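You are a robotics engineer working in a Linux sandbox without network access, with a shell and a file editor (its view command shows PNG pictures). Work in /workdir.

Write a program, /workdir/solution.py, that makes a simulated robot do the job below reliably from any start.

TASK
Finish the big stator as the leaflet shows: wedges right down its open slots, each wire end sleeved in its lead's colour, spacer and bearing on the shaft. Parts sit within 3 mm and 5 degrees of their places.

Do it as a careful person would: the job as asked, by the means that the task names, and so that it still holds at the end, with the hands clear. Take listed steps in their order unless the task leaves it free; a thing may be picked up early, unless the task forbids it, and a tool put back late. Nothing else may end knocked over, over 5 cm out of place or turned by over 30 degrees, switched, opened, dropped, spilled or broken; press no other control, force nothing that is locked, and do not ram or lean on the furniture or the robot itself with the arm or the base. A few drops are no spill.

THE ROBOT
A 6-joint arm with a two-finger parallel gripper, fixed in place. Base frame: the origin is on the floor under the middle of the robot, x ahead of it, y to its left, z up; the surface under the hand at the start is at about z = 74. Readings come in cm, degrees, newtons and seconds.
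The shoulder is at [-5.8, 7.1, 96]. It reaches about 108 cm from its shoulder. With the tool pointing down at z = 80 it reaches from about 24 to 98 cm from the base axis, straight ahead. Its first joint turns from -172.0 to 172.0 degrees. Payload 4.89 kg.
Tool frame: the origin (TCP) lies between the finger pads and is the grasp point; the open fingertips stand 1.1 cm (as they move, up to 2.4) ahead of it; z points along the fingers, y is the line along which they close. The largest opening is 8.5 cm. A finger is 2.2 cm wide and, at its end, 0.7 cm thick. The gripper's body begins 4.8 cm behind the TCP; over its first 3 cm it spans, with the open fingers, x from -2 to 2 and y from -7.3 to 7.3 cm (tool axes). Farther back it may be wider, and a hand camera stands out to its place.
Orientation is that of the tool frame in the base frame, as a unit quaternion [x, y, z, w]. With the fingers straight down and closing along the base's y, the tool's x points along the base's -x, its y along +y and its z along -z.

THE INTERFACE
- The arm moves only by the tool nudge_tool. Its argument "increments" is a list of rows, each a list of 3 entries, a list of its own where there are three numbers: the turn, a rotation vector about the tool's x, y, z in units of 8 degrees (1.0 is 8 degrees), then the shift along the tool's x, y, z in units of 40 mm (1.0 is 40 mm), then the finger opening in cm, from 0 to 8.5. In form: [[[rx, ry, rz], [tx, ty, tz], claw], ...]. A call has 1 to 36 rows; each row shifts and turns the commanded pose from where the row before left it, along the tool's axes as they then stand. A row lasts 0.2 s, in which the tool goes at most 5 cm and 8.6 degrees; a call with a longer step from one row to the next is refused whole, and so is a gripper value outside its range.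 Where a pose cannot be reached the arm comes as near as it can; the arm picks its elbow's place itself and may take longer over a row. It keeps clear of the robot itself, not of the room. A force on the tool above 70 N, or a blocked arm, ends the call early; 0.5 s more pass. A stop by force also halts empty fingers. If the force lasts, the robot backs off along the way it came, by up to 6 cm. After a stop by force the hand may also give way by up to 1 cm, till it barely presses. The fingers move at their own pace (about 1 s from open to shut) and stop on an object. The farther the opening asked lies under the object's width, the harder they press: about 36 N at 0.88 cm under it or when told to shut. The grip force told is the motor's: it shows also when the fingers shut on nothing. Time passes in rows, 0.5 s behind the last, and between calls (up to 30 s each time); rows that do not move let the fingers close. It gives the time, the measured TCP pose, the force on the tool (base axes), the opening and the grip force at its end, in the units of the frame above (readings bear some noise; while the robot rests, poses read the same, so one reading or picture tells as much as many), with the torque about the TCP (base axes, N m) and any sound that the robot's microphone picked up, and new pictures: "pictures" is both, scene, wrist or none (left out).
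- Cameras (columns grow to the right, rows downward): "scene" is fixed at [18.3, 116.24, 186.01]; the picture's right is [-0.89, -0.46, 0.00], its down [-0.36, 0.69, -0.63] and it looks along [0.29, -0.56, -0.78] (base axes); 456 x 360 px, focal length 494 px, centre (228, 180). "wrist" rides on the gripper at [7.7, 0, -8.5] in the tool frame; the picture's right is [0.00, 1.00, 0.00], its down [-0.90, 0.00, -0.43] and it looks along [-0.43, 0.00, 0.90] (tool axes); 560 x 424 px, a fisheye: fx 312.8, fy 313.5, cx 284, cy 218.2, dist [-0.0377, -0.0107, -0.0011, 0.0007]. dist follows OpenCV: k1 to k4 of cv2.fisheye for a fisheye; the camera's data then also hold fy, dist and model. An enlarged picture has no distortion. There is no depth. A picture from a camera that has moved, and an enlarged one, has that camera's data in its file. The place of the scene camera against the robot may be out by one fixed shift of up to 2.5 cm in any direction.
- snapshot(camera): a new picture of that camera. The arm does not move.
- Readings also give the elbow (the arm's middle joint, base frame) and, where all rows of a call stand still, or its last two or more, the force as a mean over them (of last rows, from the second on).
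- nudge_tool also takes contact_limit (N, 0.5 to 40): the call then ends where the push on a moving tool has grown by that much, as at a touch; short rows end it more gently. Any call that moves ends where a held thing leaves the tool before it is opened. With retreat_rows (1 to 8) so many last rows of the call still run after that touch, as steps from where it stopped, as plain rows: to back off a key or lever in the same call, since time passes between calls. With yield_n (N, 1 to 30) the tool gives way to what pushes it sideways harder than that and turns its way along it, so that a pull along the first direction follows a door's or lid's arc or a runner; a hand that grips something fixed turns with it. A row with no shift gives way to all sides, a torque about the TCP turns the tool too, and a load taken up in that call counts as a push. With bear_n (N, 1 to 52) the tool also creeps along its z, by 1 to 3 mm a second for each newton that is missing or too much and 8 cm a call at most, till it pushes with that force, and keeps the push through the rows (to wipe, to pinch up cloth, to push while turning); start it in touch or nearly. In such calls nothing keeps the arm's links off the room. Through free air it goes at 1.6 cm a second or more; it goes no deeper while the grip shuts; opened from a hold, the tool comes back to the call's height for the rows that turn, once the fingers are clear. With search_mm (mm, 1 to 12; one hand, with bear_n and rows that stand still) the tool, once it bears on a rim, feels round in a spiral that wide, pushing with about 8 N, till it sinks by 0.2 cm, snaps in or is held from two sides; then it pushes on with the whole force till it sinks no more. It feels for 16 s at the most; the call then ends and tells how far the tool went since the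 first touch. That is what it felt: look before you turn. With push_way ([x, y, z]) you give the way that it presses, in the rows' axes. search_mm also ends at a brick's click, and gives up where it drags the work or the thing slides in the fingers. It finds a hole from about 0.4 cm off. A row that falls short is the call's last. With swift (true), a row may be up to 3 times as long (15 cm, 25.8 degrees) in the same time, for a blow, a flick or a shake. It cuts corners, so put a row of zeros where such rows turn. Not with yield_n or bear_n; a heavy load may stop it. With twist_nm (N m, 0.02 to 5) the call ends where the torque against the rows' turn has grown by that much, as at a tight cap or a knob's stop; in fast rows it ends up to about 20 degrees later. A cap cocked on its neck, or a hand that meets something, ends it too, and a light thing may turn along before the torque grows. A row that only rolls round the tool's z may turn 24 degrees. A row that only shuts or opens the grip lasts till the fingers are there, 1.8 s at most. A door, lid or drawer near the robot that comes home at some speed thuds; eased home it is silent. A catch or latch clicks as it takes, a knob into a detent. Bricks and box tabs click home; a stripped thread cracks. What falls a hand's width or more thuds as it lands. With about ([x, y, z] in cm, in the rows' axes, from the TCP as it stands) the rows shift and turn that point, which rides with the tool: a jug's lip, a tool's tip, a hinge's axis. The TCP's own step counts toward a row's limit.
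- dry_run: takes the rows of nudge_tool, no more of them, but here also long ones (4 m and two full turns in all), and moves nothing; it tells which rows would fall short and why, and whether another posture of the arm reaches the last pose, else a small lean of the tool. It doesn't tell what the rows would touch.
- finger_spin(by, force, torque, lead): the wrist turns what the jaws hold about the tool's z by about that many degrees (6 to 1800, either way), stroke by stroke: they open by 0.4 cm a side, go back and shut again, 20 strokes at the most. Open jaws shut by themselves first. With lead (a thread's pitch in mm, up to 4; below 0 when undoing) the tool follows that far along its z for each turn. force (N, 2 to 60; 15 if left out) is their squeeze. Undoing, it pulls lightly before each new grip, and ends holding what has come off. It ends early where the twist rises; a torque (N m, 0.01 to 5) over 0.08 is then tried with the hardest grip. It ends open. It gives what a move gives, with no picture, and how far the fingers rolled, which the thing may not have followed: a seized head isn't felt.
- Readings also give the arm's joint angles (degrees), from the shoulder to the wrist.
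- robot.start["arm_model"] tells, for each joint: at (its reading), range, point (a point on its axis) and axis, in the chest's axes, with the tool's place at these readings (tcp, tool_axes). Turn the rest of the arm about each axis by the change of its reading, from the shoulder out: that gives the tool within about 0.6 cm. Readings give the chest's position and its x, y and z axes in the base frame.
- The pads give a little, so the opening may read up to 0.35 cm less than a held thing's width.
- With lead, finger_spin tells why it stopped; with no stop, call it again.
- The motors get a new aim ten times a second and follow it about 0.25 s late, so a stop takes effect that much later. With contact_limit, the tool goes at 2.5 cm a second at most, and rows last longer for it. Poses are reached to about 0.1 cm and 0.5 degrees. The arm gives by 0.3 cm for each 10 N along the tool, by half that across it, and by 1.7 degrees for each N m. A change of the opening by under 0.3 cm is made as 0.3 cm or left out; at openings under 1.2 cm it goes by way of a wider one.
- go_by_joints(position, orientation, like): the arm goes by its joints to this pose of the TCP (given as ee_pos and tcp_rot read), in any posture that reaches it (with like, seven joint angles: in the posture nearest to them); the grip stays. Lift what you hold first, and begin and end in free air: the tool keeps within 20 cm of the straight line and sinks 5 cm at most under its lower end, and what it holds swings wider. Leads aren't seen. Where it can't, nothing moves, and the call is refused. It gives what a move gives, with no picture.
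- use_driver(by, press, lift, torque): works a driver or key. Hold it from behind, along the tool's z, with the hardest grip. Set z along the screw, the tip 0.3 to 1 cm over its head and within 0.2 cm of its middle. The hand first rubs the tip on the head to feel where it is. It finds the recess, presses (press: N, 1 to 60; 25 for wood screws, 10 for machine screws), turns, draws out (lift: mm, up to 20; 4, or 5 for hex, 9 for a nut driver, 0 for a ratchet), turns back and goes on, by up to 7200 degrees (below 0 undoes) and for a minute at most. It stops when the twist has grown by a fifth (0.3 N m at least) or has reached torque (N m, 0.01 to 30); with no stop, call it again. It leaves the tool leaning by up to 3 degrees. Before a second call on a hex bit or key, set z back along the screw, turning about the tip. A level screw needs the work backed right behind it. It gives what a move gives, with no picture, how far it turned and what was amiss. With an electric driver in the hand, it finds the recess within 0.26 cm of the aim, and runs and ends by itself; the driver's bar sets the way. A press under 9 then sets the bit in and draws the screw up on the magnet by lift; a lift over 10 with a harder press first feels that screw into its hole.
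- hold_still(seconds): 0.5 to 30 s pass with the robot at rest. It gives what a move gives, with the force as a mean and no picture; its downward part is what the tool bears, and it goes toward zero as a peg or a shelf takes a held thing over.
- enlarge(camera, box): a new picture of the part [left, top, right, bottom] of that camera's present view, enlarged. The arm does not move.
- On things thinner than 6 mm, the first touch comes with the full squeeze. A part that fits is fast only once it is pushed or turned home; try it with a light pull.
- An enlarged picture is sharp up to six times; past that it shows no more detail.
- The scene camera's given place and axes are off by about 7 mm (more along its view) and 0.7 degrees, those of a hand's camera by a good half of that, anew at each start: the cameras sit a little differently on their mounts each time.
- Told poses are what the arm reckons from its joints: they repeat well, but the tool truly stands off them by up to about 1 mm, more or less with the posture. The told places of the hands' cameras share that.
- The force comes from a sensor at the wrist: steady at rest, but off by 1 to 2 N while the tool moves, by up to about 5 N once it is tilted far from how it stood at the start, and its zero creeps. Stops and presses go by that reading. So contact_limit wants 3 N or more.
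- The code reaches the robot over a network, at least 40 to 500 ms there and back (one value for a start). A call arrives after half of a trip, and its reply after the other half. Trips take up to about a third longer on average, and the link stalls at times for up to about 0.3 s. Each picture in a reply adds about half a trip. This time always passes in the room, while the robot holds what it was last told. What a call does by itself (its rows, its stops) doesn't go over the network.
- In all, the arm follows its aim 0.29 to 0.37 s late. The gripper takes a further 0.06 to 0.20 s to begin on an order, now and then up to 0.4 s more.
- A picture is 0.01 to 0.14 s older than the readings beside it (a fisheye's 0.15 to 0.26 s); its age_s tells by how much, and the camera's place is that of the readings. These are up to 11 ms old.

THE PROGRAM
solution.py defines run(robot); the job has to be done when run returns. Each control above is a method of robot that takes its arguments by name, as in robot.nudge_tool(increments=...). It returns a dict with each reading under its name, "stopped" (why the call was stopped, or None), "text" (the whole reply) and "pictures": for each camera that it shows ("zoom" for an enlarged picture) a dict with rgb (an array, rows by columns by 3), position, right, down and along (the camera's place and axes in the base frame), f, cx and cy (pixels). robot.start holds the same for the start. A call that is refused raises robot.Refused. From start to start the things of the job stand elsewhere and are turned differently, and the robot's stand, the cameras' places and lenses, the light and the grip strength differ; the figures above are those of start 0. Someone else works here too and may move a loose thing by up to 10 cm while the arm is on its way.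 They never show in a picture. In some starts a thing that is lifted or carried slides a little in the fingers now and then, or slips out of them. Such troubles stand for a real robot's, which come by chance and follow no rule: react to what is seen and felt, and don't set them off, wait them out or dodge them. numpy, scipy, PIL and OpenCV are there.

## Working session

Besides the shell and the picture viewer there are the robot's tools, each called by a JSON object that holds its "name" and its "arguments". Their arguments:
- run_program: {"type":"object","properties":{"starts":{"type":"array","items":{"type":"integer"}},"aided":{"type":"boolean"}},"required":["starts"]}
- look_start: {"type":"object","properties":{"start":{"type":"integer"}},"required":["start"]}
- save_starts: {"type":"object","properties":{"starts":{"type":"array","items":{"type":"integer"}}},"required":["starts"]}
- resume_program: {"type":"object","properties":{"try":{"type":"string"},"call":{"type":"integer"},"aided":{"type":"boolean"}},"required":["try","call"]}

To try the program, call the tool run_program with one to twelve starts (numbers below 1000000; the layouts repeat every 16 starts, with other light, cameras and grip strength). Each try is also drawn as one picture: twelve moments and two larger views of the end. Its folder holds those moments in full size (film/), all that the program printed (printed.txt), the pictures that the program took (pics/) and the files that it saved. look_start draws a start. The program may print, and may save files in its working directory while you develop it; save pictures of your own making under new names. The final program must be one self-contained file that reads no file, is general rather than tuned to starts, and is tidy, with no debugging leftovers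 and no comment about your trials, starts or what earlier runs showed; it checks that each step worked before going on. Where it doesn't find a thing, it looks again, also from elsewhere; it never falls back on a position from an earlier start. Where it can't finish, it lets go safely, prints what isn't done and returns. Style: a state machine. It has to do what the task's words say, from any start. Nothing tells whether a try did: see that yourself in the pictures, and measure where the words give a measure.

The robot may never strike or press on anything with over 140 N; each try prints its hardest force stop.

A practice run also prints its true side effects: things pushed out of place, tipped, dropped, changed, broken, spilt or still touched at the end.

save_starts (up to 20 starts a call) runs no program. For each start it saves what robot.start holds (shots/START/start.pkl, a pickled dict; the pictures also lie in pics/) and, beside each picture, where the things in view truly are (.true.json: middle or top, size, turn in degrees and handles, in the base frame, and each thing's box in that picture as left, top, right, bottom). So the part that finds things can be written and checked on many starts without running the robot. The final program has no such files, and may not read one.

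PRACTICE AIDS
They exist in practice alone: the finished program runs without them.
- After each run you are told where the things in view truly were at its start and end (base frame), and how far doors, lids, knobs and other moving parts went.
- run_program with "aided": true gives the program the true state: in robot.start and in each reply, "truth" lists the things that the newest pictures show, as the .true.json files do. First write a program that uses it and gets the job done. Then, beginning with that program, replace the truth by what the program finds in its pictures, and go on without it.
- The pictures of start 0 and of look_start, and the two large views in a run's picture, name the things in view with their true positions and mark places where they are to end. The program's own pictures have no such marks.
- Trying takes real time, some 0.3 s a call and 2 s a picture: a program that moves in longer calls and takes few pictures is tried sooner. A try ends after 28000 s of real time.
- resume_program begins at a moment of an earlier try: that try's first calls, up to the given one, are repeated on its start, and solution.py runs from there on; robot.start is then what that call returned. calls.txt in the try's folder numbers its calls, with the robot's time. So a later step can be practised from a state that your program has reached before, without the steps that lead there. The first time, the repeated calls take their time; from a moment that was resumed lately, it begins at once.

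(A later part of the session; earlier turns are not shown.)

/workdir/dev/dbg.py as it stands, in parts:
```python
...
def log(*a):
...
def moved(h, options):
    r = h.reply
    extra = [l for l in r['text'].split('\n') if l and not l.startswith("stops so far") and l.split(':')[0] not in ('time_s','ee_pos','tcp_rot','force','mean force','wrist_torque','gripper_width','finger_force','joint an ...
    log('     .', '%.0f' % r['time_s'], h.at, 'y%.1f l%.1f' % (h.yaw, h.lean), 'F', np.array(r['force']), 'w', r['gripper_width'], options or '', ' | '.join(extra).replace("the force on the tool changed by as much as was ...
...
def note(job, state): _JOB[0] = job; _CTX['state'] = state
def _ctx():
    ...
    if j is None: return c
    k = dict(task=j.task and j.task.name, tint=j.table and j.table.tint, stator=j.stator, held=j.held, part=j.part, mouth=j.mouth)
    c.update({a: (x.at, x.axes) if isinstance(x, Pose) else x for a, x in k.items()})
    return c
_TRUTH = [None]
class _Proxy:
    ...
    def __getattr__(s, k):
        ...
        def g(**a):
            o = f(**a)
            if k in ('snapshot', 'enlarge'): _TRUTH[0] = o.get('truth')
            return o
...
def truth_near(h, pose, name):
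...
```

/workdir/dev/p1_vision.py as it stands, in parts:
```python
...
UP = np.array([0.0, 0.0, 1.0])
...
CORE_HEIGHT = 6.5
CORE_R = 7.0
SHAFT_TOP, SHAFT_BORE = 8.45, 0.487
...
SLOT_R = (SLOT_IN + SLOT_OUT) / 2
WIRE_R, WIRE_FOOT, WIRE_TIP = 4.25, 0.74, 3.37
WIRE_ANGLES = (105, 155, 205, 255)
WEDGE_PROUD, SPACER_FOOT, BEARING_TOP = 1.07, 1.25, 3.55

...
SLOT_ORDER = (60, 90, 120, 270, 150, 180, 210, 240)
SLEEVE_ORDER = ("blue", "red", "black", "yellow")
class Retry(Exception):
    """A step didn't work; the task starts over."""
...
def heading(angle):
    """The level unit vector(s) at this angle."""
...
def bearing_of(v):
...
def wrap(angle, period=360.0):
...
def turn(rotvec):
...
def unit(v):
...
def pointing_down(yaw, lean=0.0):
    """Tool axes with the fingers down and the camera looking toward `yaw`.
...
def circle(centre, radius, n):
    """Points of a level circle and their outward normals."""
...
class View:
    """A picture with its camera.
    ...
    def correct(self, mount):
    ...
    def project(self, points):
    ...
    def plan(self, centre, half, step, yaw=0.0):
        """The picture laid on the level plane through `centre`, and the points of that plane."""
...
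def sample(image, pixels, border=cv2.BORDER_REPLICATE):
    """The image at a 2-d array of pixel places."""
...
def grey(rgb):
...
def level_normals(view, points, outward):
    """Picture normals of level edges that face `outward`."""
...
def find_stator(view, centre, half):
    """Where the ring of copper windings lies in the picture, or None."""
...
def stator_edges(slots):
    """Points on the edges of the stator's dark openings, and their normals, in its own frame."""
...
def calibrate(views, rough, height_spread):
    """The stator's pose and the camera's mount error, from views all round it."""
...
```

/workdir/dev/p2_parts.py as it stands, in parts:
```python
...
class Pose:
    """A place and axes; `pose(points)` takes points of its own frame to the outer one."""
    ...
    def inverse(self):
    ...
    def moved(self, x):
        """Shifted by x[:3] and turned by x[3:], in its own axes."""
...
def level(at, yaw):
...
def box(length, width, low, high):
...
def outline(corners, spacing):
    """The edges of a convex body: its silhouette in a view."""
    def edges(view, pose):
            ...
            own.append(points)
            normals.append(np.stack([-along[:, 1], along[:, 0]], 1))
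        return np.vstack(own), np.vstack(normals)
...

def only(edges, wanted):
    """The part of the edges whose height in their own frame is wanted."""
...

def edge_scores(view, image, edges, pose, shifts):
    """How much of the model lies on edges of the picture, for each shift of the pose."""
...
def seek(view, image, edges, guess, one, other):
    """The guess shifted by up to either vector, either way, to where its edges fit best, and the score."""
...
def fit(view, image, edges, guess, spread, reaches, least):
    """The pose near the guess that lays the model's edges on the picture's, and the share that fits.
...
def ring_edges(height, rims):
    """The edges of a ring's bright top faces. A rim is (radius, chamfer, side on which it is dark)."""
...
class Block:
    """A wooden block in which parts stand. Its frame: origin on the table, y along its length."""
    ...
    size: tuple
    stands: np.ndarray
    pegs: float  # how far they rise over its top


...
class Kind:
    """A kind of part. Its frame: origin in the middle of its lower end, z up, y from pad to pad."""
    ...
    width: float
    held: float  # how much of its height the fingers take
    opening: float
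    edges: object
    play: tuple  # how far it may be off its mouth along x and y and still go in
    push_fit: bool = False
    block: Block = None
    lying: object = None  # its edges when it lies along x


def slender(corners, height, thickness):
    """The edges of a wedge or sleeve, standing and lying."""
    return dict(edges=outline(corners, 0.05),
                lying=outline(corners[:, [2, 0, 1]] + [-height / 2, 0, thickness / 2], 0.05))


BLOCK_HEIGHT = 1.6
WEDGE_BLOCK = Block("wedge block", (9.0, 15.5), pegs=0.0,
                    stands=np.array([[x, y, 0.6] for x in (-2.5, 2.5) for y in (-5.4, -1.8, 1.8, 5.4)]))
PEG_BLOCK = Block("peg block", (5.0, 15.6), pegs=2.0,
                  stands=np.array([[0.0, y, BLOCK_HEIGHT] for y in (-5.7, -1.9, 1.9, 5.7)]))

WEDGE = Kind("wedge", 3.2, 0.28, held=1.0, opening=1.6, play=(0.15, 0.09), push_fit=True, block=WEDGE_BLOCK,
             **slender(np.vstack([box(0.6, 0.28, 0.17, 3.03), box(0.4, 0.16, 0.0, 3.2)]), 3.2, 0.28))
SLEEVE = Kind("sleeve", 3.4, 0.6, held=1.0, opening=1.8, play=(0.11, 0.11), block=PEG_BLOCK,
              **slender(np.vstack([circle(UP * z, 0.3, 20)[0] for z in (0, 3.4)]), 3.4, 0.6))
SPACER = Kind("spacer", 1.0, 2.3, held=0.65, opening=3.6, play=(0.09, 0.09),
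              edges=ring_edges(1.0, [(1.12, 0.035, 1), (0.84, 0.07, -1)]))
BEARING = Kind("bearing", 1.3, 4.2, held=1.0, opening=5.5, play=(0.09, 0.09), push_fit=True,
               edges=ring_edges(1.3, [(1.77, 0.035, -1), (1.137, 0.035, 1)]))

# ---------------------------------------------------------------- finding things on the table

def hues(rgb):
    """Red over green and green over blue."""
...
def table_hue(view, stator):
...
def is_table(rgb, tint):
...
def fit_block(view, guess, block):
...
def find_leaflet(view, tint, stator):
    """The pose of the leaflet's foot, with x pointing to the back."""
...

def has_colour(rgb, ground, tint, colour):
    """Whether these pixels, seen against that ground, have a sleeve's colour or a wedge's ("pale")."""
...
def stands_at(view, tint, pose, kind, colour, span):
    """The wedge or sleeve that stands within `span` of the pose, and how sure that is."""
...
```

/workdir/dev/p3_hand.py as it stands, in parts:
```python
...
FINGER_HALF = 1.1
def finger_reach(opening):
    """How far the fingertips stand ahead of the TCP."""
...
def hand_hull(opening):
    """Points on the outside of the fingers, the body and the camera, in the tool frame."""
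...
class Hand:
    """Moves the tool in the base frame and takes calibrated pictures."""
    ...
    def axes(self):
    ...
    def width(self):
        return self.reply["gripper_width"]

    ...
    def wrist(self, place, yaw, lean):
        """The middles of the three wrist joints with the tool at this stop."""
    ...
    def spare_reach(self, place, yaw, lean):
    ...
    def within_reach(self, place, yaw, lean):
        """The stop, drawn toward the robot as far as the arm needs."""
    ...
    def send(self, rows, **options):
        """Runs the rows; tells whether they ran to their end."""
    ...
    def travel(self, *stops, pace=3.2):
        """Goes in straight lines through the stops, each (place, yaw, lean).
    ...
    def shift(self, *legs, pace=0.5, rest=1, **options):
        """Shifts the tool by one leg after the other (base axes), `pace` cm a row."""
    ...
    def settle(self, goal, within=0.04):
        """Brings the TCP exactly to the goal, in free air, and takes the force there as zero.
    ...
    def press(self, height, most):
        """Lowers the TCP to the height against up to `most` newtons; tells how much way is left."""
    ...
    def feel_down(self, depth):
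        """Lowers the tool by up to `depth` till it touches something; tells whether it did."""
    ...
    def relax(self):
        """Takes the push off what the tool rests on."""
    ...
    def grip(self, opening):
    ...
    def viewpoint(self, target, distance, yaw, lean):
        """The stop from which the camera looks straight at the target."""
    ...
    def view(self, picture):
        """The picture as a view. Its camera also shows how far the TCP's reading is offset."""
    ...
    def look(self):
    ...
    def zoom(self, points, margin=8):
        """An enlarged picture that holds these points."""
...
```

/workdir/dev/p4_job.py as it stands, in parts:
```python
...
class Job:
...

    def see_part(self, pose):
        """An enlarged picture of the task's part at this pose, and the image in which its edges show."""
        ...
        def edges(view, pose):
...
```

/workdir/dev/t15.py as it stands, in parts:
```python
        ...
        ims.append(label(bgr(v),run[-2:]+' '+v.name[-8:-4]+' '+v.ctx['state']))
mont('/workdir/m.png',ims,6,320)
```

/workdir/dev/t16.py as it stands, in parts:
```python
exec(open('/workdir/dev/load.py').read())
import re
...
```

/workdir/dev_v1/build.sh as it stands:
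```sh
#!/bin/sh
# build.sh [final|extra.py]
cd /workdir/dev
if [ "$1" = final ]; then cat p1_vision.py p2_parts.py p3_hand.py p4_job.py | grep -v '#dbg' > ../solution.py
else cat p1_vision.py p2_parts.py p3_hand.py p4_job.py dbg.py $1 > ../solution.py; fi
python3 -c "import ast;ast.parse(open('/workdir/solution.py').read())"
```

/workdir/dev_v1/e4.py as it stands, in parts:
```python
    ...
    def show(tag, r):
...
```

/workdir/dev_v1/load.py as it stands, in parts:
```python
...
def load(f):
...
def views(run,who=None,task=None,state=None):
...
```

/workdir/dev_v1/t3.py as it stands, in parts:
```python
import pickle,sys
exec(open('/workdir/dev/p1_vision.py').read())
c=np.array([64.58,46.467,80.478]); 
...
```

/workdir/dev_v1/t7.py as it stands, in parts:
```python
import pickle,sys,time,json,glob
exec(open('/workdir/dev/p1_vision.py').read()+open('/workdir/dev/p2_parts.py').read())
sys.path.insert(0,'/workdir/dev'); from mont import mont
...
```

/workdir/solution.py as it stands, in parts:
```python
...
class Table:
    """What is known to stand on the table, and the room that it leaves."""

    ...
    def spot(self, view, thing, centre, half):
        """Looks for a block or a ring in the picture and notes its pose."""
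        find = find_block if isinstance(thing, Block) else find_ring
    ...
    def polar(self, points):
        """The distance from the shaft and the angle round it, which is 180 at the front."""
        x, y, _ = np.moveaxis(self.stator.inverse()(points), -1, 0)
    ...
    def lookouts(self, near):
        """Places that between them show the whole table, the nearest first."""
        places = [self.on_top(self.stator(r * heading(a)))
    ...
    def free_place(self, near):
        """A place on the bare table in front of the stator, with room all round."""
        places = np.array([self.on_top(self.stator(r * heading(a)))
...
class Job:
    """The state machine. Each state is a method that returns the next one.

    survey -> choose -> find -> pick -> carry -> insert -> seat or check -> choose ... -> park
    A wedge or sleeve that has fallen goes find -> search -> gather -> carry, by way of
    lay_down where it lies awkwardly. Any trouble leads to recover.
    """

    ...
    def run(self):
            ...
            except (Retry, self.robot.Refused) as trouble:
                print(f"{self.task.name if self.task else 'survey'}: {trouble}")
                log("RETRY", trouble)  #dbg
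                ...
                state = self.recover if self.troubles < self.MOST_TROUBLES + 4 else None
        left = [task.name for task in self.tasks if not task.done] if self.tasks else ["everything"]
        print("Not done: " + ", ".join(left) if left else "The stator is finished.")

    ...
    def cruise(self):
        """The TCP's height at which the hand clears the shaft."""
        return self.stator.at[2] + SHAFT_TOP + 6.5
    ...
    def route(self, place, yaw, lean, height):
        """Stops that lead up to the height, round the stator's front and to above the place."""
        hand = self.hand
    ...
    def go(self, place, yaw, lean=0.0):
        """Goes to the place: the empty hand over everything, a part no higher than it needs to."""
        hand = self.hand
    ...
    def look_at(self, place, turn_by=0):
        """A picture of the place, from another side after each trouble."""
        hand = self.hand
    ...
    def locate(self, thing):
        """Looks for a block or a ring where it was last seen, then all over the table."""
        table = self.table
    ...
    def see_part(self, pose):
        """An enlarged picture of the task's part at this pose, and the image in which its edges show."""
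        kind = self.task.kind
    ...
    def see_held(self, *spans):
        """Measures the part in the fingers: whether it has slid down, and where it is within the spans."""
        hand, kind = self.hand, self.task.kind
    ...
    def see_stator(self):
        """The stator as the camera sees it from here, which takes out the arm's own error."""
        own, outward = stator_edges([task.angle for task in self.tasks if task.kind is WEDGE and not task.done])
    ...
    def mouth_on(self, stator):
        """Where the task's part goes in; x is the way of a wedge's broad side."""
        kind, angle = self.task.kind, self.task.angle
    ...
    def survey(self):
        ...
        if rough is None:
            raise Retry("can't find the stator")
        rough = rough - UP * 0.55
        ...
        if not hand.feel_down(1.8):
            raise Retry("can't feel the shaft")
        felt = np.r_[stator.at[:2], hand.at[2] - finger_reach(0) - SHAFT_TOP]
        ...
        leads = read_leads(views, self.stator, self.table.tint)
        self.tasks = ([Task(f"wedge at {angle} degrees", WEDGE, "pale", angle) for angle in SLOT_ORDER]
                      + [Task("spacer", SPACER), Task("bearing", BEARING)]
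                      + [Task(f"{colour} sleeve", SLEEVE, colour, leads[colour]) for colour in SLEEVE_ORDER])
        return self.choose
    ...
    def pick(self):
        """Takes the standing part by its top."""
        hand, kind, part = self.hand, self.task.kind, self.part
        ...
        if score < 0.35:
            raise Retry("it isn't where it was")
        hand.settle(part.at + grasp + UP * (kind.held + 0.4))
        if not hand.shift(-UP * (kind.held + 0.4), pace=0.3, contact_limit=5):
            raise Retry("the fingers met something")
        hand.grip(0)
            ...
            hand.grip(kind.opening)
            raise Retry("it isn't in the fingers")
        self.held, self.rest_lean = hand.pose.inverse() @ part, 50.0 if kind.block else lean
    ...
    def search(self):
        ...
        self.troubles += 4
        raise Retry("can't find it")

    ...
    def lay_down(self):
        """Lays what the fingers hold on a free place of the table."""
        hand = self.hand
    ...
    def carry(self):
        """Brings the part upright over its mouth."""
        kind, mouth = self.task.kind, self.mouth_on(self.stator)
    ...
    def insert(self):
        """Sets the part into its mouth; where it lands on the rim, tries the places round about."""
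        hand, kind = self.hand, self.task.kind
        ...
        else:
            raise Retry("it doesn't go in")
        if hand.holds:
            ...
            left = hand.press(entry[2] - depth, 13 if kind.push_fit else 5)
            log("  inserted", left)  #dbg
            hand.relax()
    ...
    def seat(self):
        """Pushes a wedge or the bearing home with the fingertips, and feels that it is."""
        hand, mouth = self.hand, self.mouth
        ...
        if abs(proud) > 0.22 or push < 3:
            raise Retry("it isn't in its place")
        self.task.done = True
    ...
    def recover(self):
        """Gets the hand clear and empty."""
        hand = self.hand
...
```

```bash
cd /workdir; for s in 27 29 32; do grep -B7 -E "RETRY (it slipped|the arm was)" runs/022_start$s/log.txt | grep -E "^     \.|RETRY" | cut -c1-175 | sed 's/ F \[[^]]*\]//' | awk -v s=$s '/RETRY/{print s, p2; print s, p1; print "   ",$0; next}{p2=p1; p1=$0}' | sed 's/  */ /g' | cut -c1-140; done; grep -h -B1 -E "left the tool|slipp" runs/020_start1[68]/log.txt | sed 's/ F \[[^]]*\]//; s/  */ /g' | cut -c1-130 | head -40
```

```text
27 . 672 [67.52 0.05 82.25] y15.7 l0.0 w 0.28 
27 . 675 [58.93 -3.26 87.19] y9.2 l-0.1 w 0.00 stopped in row 8: the held thing left the tool; the commanded pose is now the measured one
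 RETRY it slipped out
27 . 708 [63.37 3.29 79.85] y103.9 l59.9 w 0.65 
27 . 711 [63.42 3.27 92.96] y104.0 l59.8 w 0.00 stopped in row 7: the held thing left the tool; the commanded pose is now the measured one
 RETRY it slipped out
27 . 877 [ 62.28 -34.92 79.57] y60.7 l0.4 w 4.15 
27 . 879 [ 62.01 -36.23 85.17] y48.9 l0.3 w 0.95 stopped in row 5: the held thing left the tool; the commanded pose is now the measured one
 RETRY the arm was stopped on its way
27 . 902 [ 62.24 -35.31 79.59] y60.4 l0.3 w 4.08 
27 . 907 [ 63.26 -30.16 93.61] y-5.6 l-0.1 w 0.00 heard: thud | stopped in row 18: the held thing left the tool; the commanded pose is now t
 RETRY it slipped out
27 . 1034 [ 46.23 -39.99 83.52] y-0.7 l0.2 w 0.55 
27 . 1036 [ 47.7 -30. 87.39] y-6.1 l-0.1 w 0.00 stopped in row 8: the held thing left the tool; the commanded pose is now the measured one
 RETRY it slipped out
27 . 1243 [ 46.27 -32.39 83.46] y0.1 l0.1 w 0.55 
27 . 1248 [ 63.57 -19.36 90.87] y-75.0 l0.4 w 0.00 heard: thud | stopped in row 22: the held thing left the tool; the commanded pose is now 
 RETRY it slipped out
27 . 1364 [ 46.31 -36.22 80.51] y-0.2 l0.0 w 0.55 
27 . 1367 [ 46.3 -36.21 83.44] y-0.2 l0.0 w 0.00 stopped in row 10: the held thing left the tool; the commanded pose is now the measured one
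 RETRY it slipped out
29 . 258 [61.41 66.52 82.14] y34.1 l0.1 w 0.27 
29 . 263 [58.74 35.08 87.05] y2.3 l-0.2 w 0.00 heard: thud | stopped in row 20: the held thing left the tool; the commanded pose is now the 
 RETRY it slipped out
29 . 282 [67.57 66.33 79.12] y34.1 l0.0 w 0.27 
29 . 284 [67.58 66.32 81.44] y34.1 l0.0 w 0.00 stopped in row 8: the held thing left the tool; the commanded pose is now the measured one
 RETRY it slipped out
32 . 715 [69.62 28.83 79.47] y12.7 l-0.2 w 4.03 
32 . 718 [67.6 35.74 93.4 ] y-8.3 l-0.4 w 0.08 heard: thud | stopped in row 11: the held thing left the tool; the commanded pose is now the 
 RETRY it slipped out
32 . 718 [67.6 35.74 93.4 ] y-8.3 l-0.4 w 0.08 heard: thud | stopped in row 11: the held thing left the tool; the commanded pose is now the 
32 . 750 [64.18 46.6 93.43] y-0.0 l0.0 w 0.00 
 RETRY it slipped out
32 . 892 [60.83 24.04 83.35] y0.6 l-0.1 w 0.56 
32 . 897 [60.43 48.42 90.63] y-25.1 l0.1 w 0.00 heard: thud | stopped in row 21: the held thing left the tool; the commanded pose is now the
 RETRY it slipped out
 . 595 [58.6 65.5 78.92] y-3.1 l0.1 w 0.29 
 . 597 [58.58 65.52 80.85] y-3.1 l0.1 w 0.00 stopped in row 7: the held thing left the tool; the commanded pose is now the measure
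RETRY it slipped out
--
 seated 0.18 0.18 49.60
 . 926 [64.45 46.47 86.84] y-0.1 l-0.1 w 1.79 stopped in row 7: the held thing left the tool; the commanded pose is now the measur
--
 . 1077 [60.8 35.24 80.24] y0.5 l0.1 w 0.57 
 . 1079 [60.81 35.25 82.14] y0.5 l0.1 w 0.00 stopped in row 7: the held thing left the tool; the commanded pose is now the measure
RETRY it slipped out
--
STATE carry wedge at 60 degrees
 . 44 [72.53 40.75 95.38] y-17.2 l-0.1 w 0.00 heard: thud | stopped in row 11: the held thing left the tool; the commanded pose is
RETRY it slipped out
--
STATE carry wedge at 60 degrees
 . 68 [70.96 50.59 95.32] y9.1 l-1.2 w 0.00 heard: thud | stopped in row 6: the held thing left the tool; the commanded pose is no
RETRY it slipped out
--
 . 188 [74.87 56.03 79. ] y20.5 l-6.9 w 0.29 
 . 191 [74.93 56.05 81.79] y20.5 l-6.9 w 0.00 stopped in row 10: the held thing left the tool; the commanded pose is now the measu
RETRY it slipped out
--
 . 974 [57.49 16.81 80.36] y-34.6 l-0.2 w 0.58 
 . 976 [57.49 16.83 83.34] y-34.6 l-0.2 w 0.00 stopped in row 11: the held thing left the tool; the commanded pose is now the meas
RETRY it slipped out
--
STATE carry yellow sleeve
 . 999 [60.16 20.92 95.5 ] y-15.4 l-0.1 w 0.00 heard: thud | stopped in row 8: the held thing left the tool; the commanded pose is
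RETRY it slipped out
```

```bash
cd /workdir; cat > dev/t18.py <<'E'
exec(open('/workdir/dev/load.py').read())
K=dict(wedge=WEDGE,sleeve=SLEEVE,spacer=SPACER,bearing=BEARING)
res={}; bad=[]
for run in sorted(glob.glob('runs/022_start*')):
    for v in views(run,['see_part'],None,['pick','insert','gather']):
        if v.d['last']['finger_force']<10 or v.d['last']['gripper_width']<.15: continue
        kind=[k for n,k in K.items() if n in v.ctx['task']][0]
        pose=v.tool@v.ctx['held']; up=pose.axes[:,2]
        top=only(kind.edges,lambda z:z>kind.height-.1)
        if kind.block:
            def top(view,pose,kind=kind):
                own,n=kind.edges(view,pose)
                d=unit(view.project(pose([0,0,kind.height+.1]))-view.project(pose([0,0,kind.height])))
                k=(n@d>.7)
                return own[k],n[k]
        p,sc=seek(v,grey(v.rgb),top,Pose(pose.at-.35*up,pose.axes),.55*up,.04*v.tool.axes[:,1])
        d=(pose.at-p.at)@up
        res.setdefault((kind.name,v.ctx['state']),[]).append((d,sc))
        if abs(d)>.15 or sc<.4:
            im=bgr(v); dots(im,v.project(pose(top(v,pose)[0])),(0,255,0)); dots(im,v.project(p(top(v,p)[0]))); bad.append(label(im,'%s %s d%.2f s%.2f'%(run[-2:],v.name[-7:-4],d,sc)))
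for k,r in res.items():
    r=np.array(r); print(k,len(r),'d',np.percentile(r[:,0],[0,10,50,90,100]),'score',np.percentile(r[:,1],[0,10,50,100]))
print(len(bad)); mont('/workdir/m.png',bad[:18],6,320)
E
python3 dev/t18.py
```

```text
('wedge', 'pick') 48 d [-0.2   0.01  0.11  0.9   0.9 ] score [0.05 0.09 0.67 0.86]
('wedge', 'insert') 48 d [-0.07 -0.03  0.06  0.86  0.9 ] score [0.09 0.73 0.87 0.9 ]
('wedge', 'gather') 3 d [-0.11 -0.11 -0.1  -0.05 -0.04] score [0.76 0.79 0.92 0.92]
('spacer', 'pick') 6 d [-0.04 -0.03  0.    0.04  0.05] score [0.43 0.45 0.51 0.63]
('spacer', 'insert') 6 d [-0.02 -0.02 -0.01  0.02  0.04] score [0.29 0.29 0.31 0.43]
('bearing', 'pick') 9 d [-0.11 -0.04 -0.01  0.01  0.02] score [0.54 0.66 0.78 0.84]
('bearing', 'insert') 6 d [-0.02 -0.01  0.02  0.27  0.48] score [0.81 0.81 0.84 0.87]
('sleeve', 'pick') 18 d [-0.08  0.44  0.81  0.87  0.9 ] score [0.09 0.12 0.15 0.2 ]
('sleeve', 'gather') 2 d [-0.07 -0.02  0.19  0.39  0.44] score [0.3  0.31 0.32 0.33]
('sleeve', 'insert') 17 d [-0.1  -0.07  0.02  0.59  0.87] score [0.06 0.08 0.46 0.73]
86
```

View /workdir/m.png

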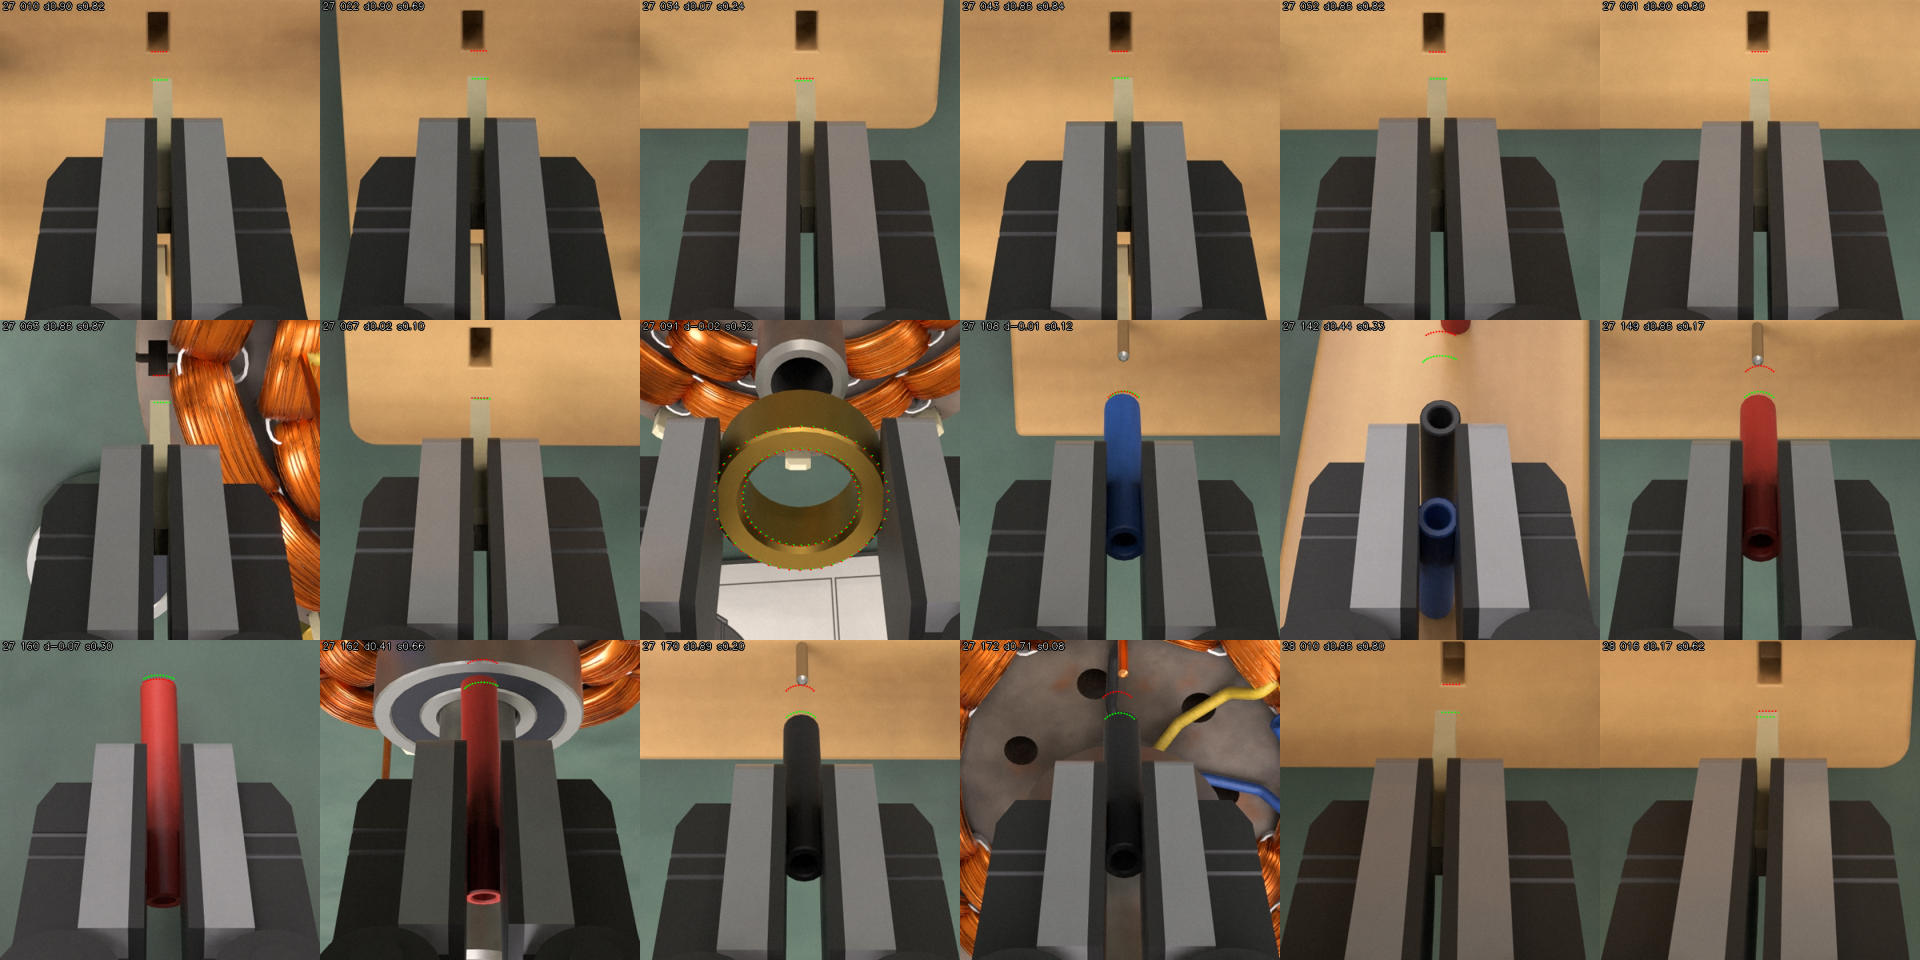

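```bash
cd /workdir; sed -i 's/normals.append(np.stack(\[-along\[:, 1\], along\[:, 0\]\], 1))/normals.append(np.stack([along[:, 1], -along[:, 0]], 1))/' dev/p2_parts.py; grep -n "normals.append" dev/p2_parts.py; python3 dev/t18.py
```

```text
49:            normals.append(np.stack([along[:, 1], -along[:, 0]], 1))
127:            normals.append(level_normals(view, pose(points), -dark * out @ pose.axes.T)[1])
('wedge', 'pick') 48 d [-0.1  -0.05 -0.01  0.03  0.07] score [0.2  0.28 0.38 0.88]
('wedge', 'insert') 48 d [-0.16 -0.11 -0.05  0.01  0.25] score [0.16 0.21 0.35 0.91]
('wedge', 'gather') 3 d [-0.17 -0.15 -0.08 -0.05 -0.04] score [0.35 0.44 0.81 0.87]
('spacer', 'pick') 6 d [-0.04 -0.03  0.    0.04  0.05] score [0.43 0.45 0.51 0.63]
('spacer', 'insert') 6 d [-0.02 -0.02 -0.01  0.02  0.04] score [0.29 0.29 0.31 0.43]
('bearing', 'pick') 9 d [-0.11 -0.04 -0.01  0.01  0.02] score [0.54 0.66 0.78 0.84]
('bearing', 'insert') 6 d [-0.02 -0.01  0.02  0.27  0.48] score [0.81 0.81 0.84 0.87]
('sleeve', 'pick') 18 d [-0.13 -0.07  0.    0.02  0.04] score [0.4  0.62 0.73 0.83]
('sleeve', 'gather') 2 d [0.01 0.09 0.44 0.78 0.87] score [0.38 0.39 0.44 0.49]
('sleeve', 'insert') 17 d [0.01 0.01 0.07 0.23 0.72] score [0.37 0.51 0.67 0.79]
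79
```

View /workdir/m.png

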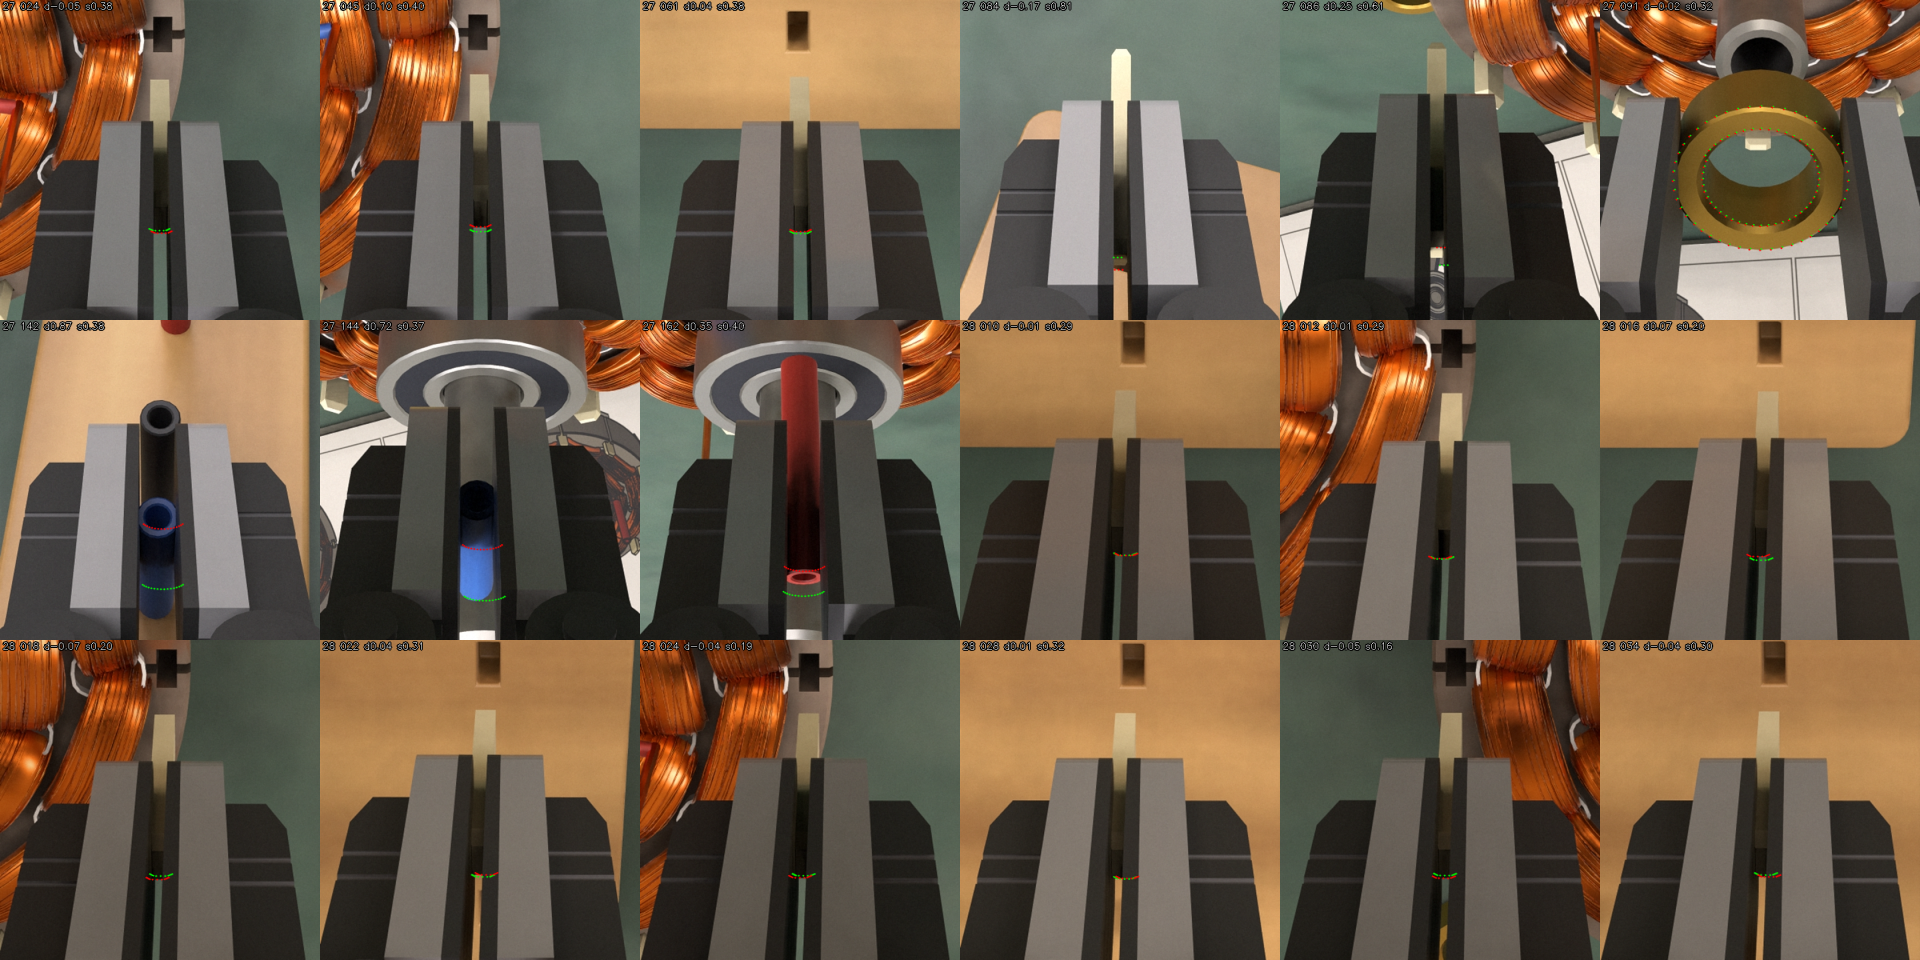

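```bash
cd /workdir; cat > dev/t18.py <<'E'
exec(open('/workdir/dev/load.py').read())
K=dict(wedge=WEDGE,sleeve=SLEEVE,spacer=SPACER,bearing=BEARING)
res={}
for run in sorted(glob.glob('runs/022_start*')):
    for v in views(run,['see_part'],None,['pick','insert']):
        if v.d['last']['finger_force']<10 or v.d['last']['gripper_width']<.15 or v.ctx['held'].axes[2,2]>-.92: continue
        kind=[k for n,k in K.items() if n in v.ctx['task']][0]
        true=v.tool@v.ctx['held']; up=true.axes[:,2]
        top=kind.edges
        if kind.block:
            def top(view,pose,kind=kind):
                own,n=kind.edges(view,pose)
                d=unit(view.project(pose([0,0,kind.height+.1]))-view.project(pose([0,0,kind.height])))
                k=(n@d>.7)
                return own[k],n[k]
        for s in (0,.3,.5,.8):
            pose=Pose(true.at+s*up,true.axes)
            _,a=seek(v,grey(v.rgb),top,pose,.15*up,.06*v.tool.axes[:,1])
            p,b=seek(v,grey(v.rgb),top,Pose(pose.at-.6*up,pose.axes),.4*up,.06*v.tool.axes[:,1])
            res.setdefault((kind.name,s),[]).append((b-a,(p.at-true.at)@up,b/max(a,.02)))
for k,r in res.items():
    r=np.array(r); print(k,len(r),'margin',np.percentile(r[:,0],[0,10,50,90,100]),'ratio',np.percentile(r[:,2],[0,10,90,100]),'err',np.percentile(r[:,1],[0,50,100]) if k[1] else '')
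E
python3 dev/t18.py
```

```text
('wedge', 0) 94 margin [-0.85 -0.36 -0.24 -0.12  0.01] ratio [0.1  0.16 0.57 1.04] err 
('wedge', 0.3) 94 margin [-0.29  0.19  0.28  0.38  0.83] ratio [ 0.25  2.26 11.32 16.85] err [-0.34  0.03  0.1 ]
('wedge', 0.5) 94 margin [0.07 0.18 0.31 0.38 0.81] ratio [ 1.21  2.24 11.45 21.12] err [-0.07  0.03  0.15]
('wedge', 0.8) 94 margin [-0.06  0.17  0.28  0.38  0.81] ratio [ 0.85  1.86 11.41 16.65] err [-0.07  0.02  0.16]
('spacer', 0) 12 margin [-0.53 -0.51 -0.33 -0.21 -0.18] ratio [0.13 0.16 0.35 0.38] err 
('spacer', 0.3) 12 margin [0.09 0.11 0.25 0.36 0.37] ratio [1.42 1.59 2.69 3.82] err [-0.05  0.    0.04]
('spacer', 0.5) 12 margin [0.11 0.14 0.33 0.51 0.52] ratio [1.57 1.8  7.26 7.37] err [-0.04  0.01  0.05]
('spacer', 0.8) 12 margin [0.19 0.2  0.36 0.54 0.58] ratio [ 2.85  2.99 10.83 11.3 ] err [-0.05  0.01  0.05]
('bearing', 0) 15 margin [-0.72 -0.71 -0.67 -0.59  0.72] ratio [0.14 0.15 0.24 5.99] err 
('bearing', 0.3) 15 margin [0.04 0.49 0.6  0.68 0.75] ratio [1.06 2.75 5.02 7.76] err [-0.48 -0.    0.1 ]
('bearing', 0.5) 15 margin [0.62 0.64 0.7  0.75 0.76] ratio [4.61 4.81 9.09 9.28] err [-0.47  0.    0.12]
('bearing', 0.8) 15 margin [0.07 0.63 0.72 0.75 0.79] ratio [ 2.02  6.48 10.36 14.86] err [-0.08  0.01  0.13]
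('sleeve', 0) 33 margin [-0.77 -0.73 -0.59 -0.4  -0.24] ratio [0.07 0.09 0.44 0.51] err 
('sleeve', 0.3) 33 margin [-0.01  0.57  0.67  0.76  0.78] ratio [ 0.99  7.7  26.05 34.58] err [-0.14 -0.02  0.1 ]
('sleeve', 0.5) 33 margin [0.41 0.61 0.7  0.76 0.79] ratio [ 8.06 11.92 26.   35.96] err [-0.14 -0.03  0.12]
('sleeve', 0.8) 33 margin [0.42 0.56 0.7  0.75 0.77] ratio [ 7.01 10.31 21.59 26.11] err [-0.14 -0.02  0.13]
```

```bash
cd /workdir; mkdir -p dev_v2; cp dev/p[1-4]*.py dev/dbg.py dev_v2/; python3 - <<'E'
p='dev/p2_parts.py'; s=open(p).read()
s=s.replace('''    """The edges of a convex body: its silhouette in a view."""''','''    """The edges of a convex body: its silhouette in a view, with normals that point outward."""''')
s=s.replace('''def edge_scores(view''','''def far_end(edges):
    """The part of an outline that closes it at its upper end."""
    def some(view, pose):
        own, normals = edges(view, pose)
        top = UP * own[:, 2].max()
        keep = normals @ unit(view.project(pose(1.05 * top)) - view.project(pose(top))) > 0.7
        return own[keep], normals[keep]
    return some


def edge_scores(view''')
a=s.index("def has_colour(")
s=s[:a]+'''def stands_at(view, pose, kind, span):
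    """The wedge or sleeve that stands within `span` of the pose, and how sure that is."""
    top = only(kind.edges, lambda z: z > kind.height - 1.5)
    return seek(view, view.rgb, top, pose, span * pose.axes[:, 0], span * pose.axes[:, 1])


def lies_at(view, pose, kind, span):
    """The wedge or sleeve that lies within `span` of the pose (x along it), and how sure that is."""
    guesses = [pose.moved([0, 0, 0, 0, 0, yaw]) for yaw in (-10, -5, 0, 5, 10)]
    pose = max((seek(view, view.rgb, kind.lying, guess, *(span * guess.axes.T[:2])) for guess in guesses),
               key=lambda found: found[1])[0]
    pose = fit(view, view.rgb, kind.lying, pose, [0.1, 0.1, 0, 0, 0, 3], (0.12, 0.08, 0.05), 3)[0]
    return pose, edge_scores(view, view.rgb, kind.lying, pose, np.zeros((1, 3)))[0]


def sleeve_colour(view, pose, tint):
    """The colour of the sleeve that stands here, from its hues and its brightness against the block."""
    def seen(height, radius):
        return np.median(sample(view.rgb, view.project(pose(circle(UP * height, radius, 16)[0]))[None])[0], 0)

    top, ground = seen(SLEEVE.height, 0.24), seen(0, 1.2)
    looks = np.r_[hues(top) - tint, 0.5 * np.log((grey(top) + 8) / (grey(ground) + 8))]
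    typical = dict(blue=(-0.1, -0.5, -0.1), red=(0.9, 0.1, -0.1), black=(0.2, 0.0, -0.35), yellow=(0.2, 0.55, 0.1))
    return min(typical, key=lambda colour: np.linalg.norm(looks - typical[colour]))


def read_leads(views, stator, tint):
    """The angle of the wire end that belongs to each colour of lead."""
    def shares(view, angle):
        own = np.linspace(1.4, 2.8, 15)[:, None, None] * heading(angle + np.linspace(-20, 20, 41)) + 0.7 * UP
        warm, yellow = np.moveaxis(hues(sample(view.rgb, view.project(stator(own)))) - tint, -1, 0)
        return np.mean([(warm > 0.65) & (yellow < 0.5), (warm < 0.55) & (yellow > 0.6), yellow < -0.3], (1, 2))

    seen = np.median([[shares(view, angle) for angle in WIRE_ANGLES] for view in views], 0).T
    leads, wires = linear_sum_assignment(seen, maximize=True)
    log("  leads", seen[leads, wires], seen.sum())  #dbg
    if seen[leads, wires].min() < 0.02:
        raise Retry("can't tell the leads' colours")
    angles = {colour: WIRE_ANGLES[j] for colour, j in zip(("red", "yellow", "blue"), wires)}
    return dict(angles, black=(set(WIRE_ANGLES) - set(angles.values())).pop())


# ---------------------------------------------------------------- finding a part that has fallen

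def novelties(view, before, centre, half, step, size):
    """Where the picture, laid on the table, shows a thing of this size that the earlier one didn't."""
    now, old = (np.log(v.plan(centre, half, step)[0] + 25) for v in (view, before))
    changed = np.maximum(now - cv2.dilate(old, None), cv2.erode(old, None) - now).clip(0)
    around = cv2.medianBlur((40 * now).round().astype(np.uint8), 2 * round(size / step) + 1) / 40
    return (np.linalg.norm(changed, axis=-1) > 0.08) & (np.linalg.norm(now - around, axis=-1) > 0.12)


def find_strays(views, befores, centre, kind, accounted_for):
    """Yields the middle and the long axis of each new thing that has the part's size, the surest first.

    Every picture votes for the points in space that it shows as new.
    """
    half, step = 48, 0.12
    heights = np.arange(0.06, CORE_HEIGHT + SHAFT_TOP + 2, step)
    corner = centre + [-half, -half, heights[0]]
    cells = 2 * round(half / step) + 1
    votes = np.zeros((cells, cells, len(heights)), np.uint8)
    for view, before in zip(views, befores):
        new = novelties(view, before, centre, half, step, max(kind.width, 1.0)).astype(np.uint8)
        row, column, _ = (view.at - corner) / step
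        for k, height in enumerate(heights):
            s = 1 - height / (view.at[2] - centre[2])
            votes[..., k] += cv2.warpAffine(new, np.array([[s, 0, (1 - s) * column], [0, s, (1 - s) * row]]),
                                            (cells, cells), flags=cv2.INTER_NEAREST)
    for least in range(len(views), 1, -1):
        labels = ndimage.label(votes >= least)[0]
        for number, part in enumerate(ndimage.find_objects(labels), 1):
            points = corner + step * (np.argwhere(labels[part] == number) + [p.start for p in part])
            points = points[~accounted_for(points)] if len(points) > 60 else []
            if len(points) < 60:
                continue
            axes = np.linalg.eigh(np.cov(points.T))[1]
            low, high = np.percentile(points @ axes, (1, 99), axis=0)
            _, wide, long = high - low + step
            if kind.block:
                fits = abs(long - kind.height) < 0.7 and wide < 1.5
            else:
                fits = np.all(abs(np.ptp(points[:, :2], axis=0) / kind.width - 1) < 0.3)
            if long > 1.5: log("  blob", least, len(points), axes @ (low + high) / 2, axes[:, 2], high - low + step, fits)  #dbg
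            if fits:
                yield axes @ (low + high) / 2, axes[:, 2]
'''
open(p,'w').write(s)
E
cat > dev/p4_job.py <<'E'


# ---------------------------------------------------------------- the table

class Table:
    """What is known to stand on the table, and the room that it leaves."""

    def __init__(self, stator, overview):
        self.stator, self.overview = stator, overview
        self.top = stator.at[2] - CORE_HEIGHT
        self.tint = table_hue(overview, stator)
        self.leaflet = find_leaflet(overview, self.tint, stator) or stator @ Pose([9, 0, -CORE_HEIGHT])
        self.places = {}
        self.standing = {block: np.ones(len(block.stands), bool) for block in BLOCKS}
        self.fitted = []  # (kind, place of its lower end)
        for thing in (*BLOCKS, SPACER, BEARING):
            self.spot(overview, thing, stator.at, 45)

    def on_top(self, place):
        return np.r_[place[:2], self.top]

    def spot(self, view, thing, centre, half):
        """Looks for a block or a ring in the picture and notes its pose."""
        find = find_block if isinstance(thing, Block) else find_ring
        pose = find(view, self.tint, self.on_top(centre), half, thing)
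        if pose:
            self.places[thing] = pose
        return pose

    def polar(self, point):
        """The distance from the shaft and the angle round it, which is 180 at the front."""
        own = self.stator.inverse()(point)
        return np.hypot(*own[:2]), bearing_of(own) % 360

    def beside_block(self, block, points):
        x, y, _ = self.places[block].inverse()(points).T
        return np.maximum(abs(x) - block.size[0] / 2, abs(y) - block.size[1] / 2)

    def level_under(self, point):
        """The height of the table or of the block at this place."""
        on_block = any(self.beside_block(block, point) < 0 for block in BLOCKS if block in self.places)
        return self.top + BLOCK_HEIGHT * on_block

    def parts(self):
        """The parts that are fitted or known to wait: (kind, place of its lower end)."""
        waiting = [(kind, self.places[kind.block](stand)) for kind in (WEDGE, SLEEVE) if kind.block in self.places
                   for stand in kind.block.stands[self.standing[kind.block]]]
        return self.fitted + waiting + [(kind, self.places[kind].at) for kind in (SPACER, BEARING) if kind in self.places]

    def holds_part(self, points):
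        """Which points belong to one of those parts."""
        return np.any([(np.linalg.norm((points - at)[:, :2], axis=1) < kind.radius + 0.25)
                       & (abs(points[:, 2] - at[2] - kind.height / 2) < kind.height / 2 + 0.6 * kind.radius + 0.3)
                       for kind, at in self.parts()], 0)

    def gaps(self, points, floor=-np.inf):
        """The distance from each point to the nearest thing that rises over the floor."""
        posts = [(self.stator(UP * WINDING_TOP), CORE_R + 0.15), (self.stator(UP * SPACER_FOOT), SPACER.radius),
                 (self.stator(UP * SHAFT_TOP), 0.75)]
        posts += [(self.stator(WIRE_R * heading(angle) + UP * WIRE_TIP), 0.1) for angle in WIRE_ANGLES]
        posts += [(at + UP * kind.height, kind.radius) for kind, at in self.parts()]
        if PEG_BLOCK in self.places:
            posts += [(self.places[PEG_BLOCK](stand + UP * PEG_HEIGHT), 0.1) for stand in PEG_BLOCK.stands]
        gaps = [np.maximum(np.linalg.norm((points - top)[:, :2], axis=1) - radius, points[:, 2] - top[2])
                for top, radius in posts if top[2] > floor]
        gaps += [np.maximum(self.beside_block(block, points), points[:, 2] - self.top - BLOCK_HEIGHT)
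                 for block in BLOCKS if block in self.places and self.top + BLOCK_HEIGHT > floor]
        x, y, z = self.leaflet.inverse()(points).T
        return np.min(gaps + [np.maximum(abs(y) - 24, 0.45 * z - 0.89 * x)], 0)

    def lookouts(self, near):
        """Places that between them show the whole table, the nearest first."""
        places = [self.on_top(self.stator(r * heading(a)))
                  for r, angles in ((14, (90, 180, 270)), (32, (70, 120, 180, 240, 290))) for a in angles]
        return [self.on_top(near)] + sorted(places, key=lambda place: np.linalg.norm((place - near)[:2]))

    def free_place(self, near):
        """A place on the bare table in front of the stator, with room all round."""
        places = np.array([self.on_top(self.stator(r * heading(a)))
                           for r in range(15, 25, 3) for a in range(120, 241, 10)])
        around = places[:, None] + np.vstack([circle(0, r, 12)[0] for r in (2, 5, 8)])
        bare = is_table(sample(self.overview.rgb, self.overview.project(around)), self.tint).mean(1)
        merit = np.minimum(self.gaps(places + UP * 0.1), 11) + 15 * bare - 0.08 * np.linalg.norm(places - near, axis=1)
        return places[np.argmax(merit)]


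# ---------------------------------------------------------------- the job

@dataclass
class Task:
    name: str
    kind: Kind
    angle: float = 0.0
    colour: str = ""
    done: bool = False


class Job:
    """The state machine. Each state is a method that returns the next one.

    survey -> choose -> find -> pick -> carry -> insert -> (seat) -> check -> choose ... -> park
    A part that has fallen goes find -> search -> pick or gather, and by way of lay_down
    where it lies awkwardly. Any trouble leads to recover.
    """

    MOST_TROUBLES = 20  # with one part
    ROUND = 13.0  # parts are carried round the stator at this distance from its shaft
    FLAT_LEAN = 60.0  # of the tool, where it takes a lying part by its end

    def __init__(self, robot):
        self.robot, self.hand = robot, Hand(robot)
        self.table = self.stator = None
        self.stations, self.befores = [], []  # stops that overlook the table, and how it looked from them
        self.tasks, self.task = [], None
        self.troubles = 0
        self.mislaid = False
        self.part = None  # its pose where it stands or lies
        self.held = None  # its pose in the tool frame
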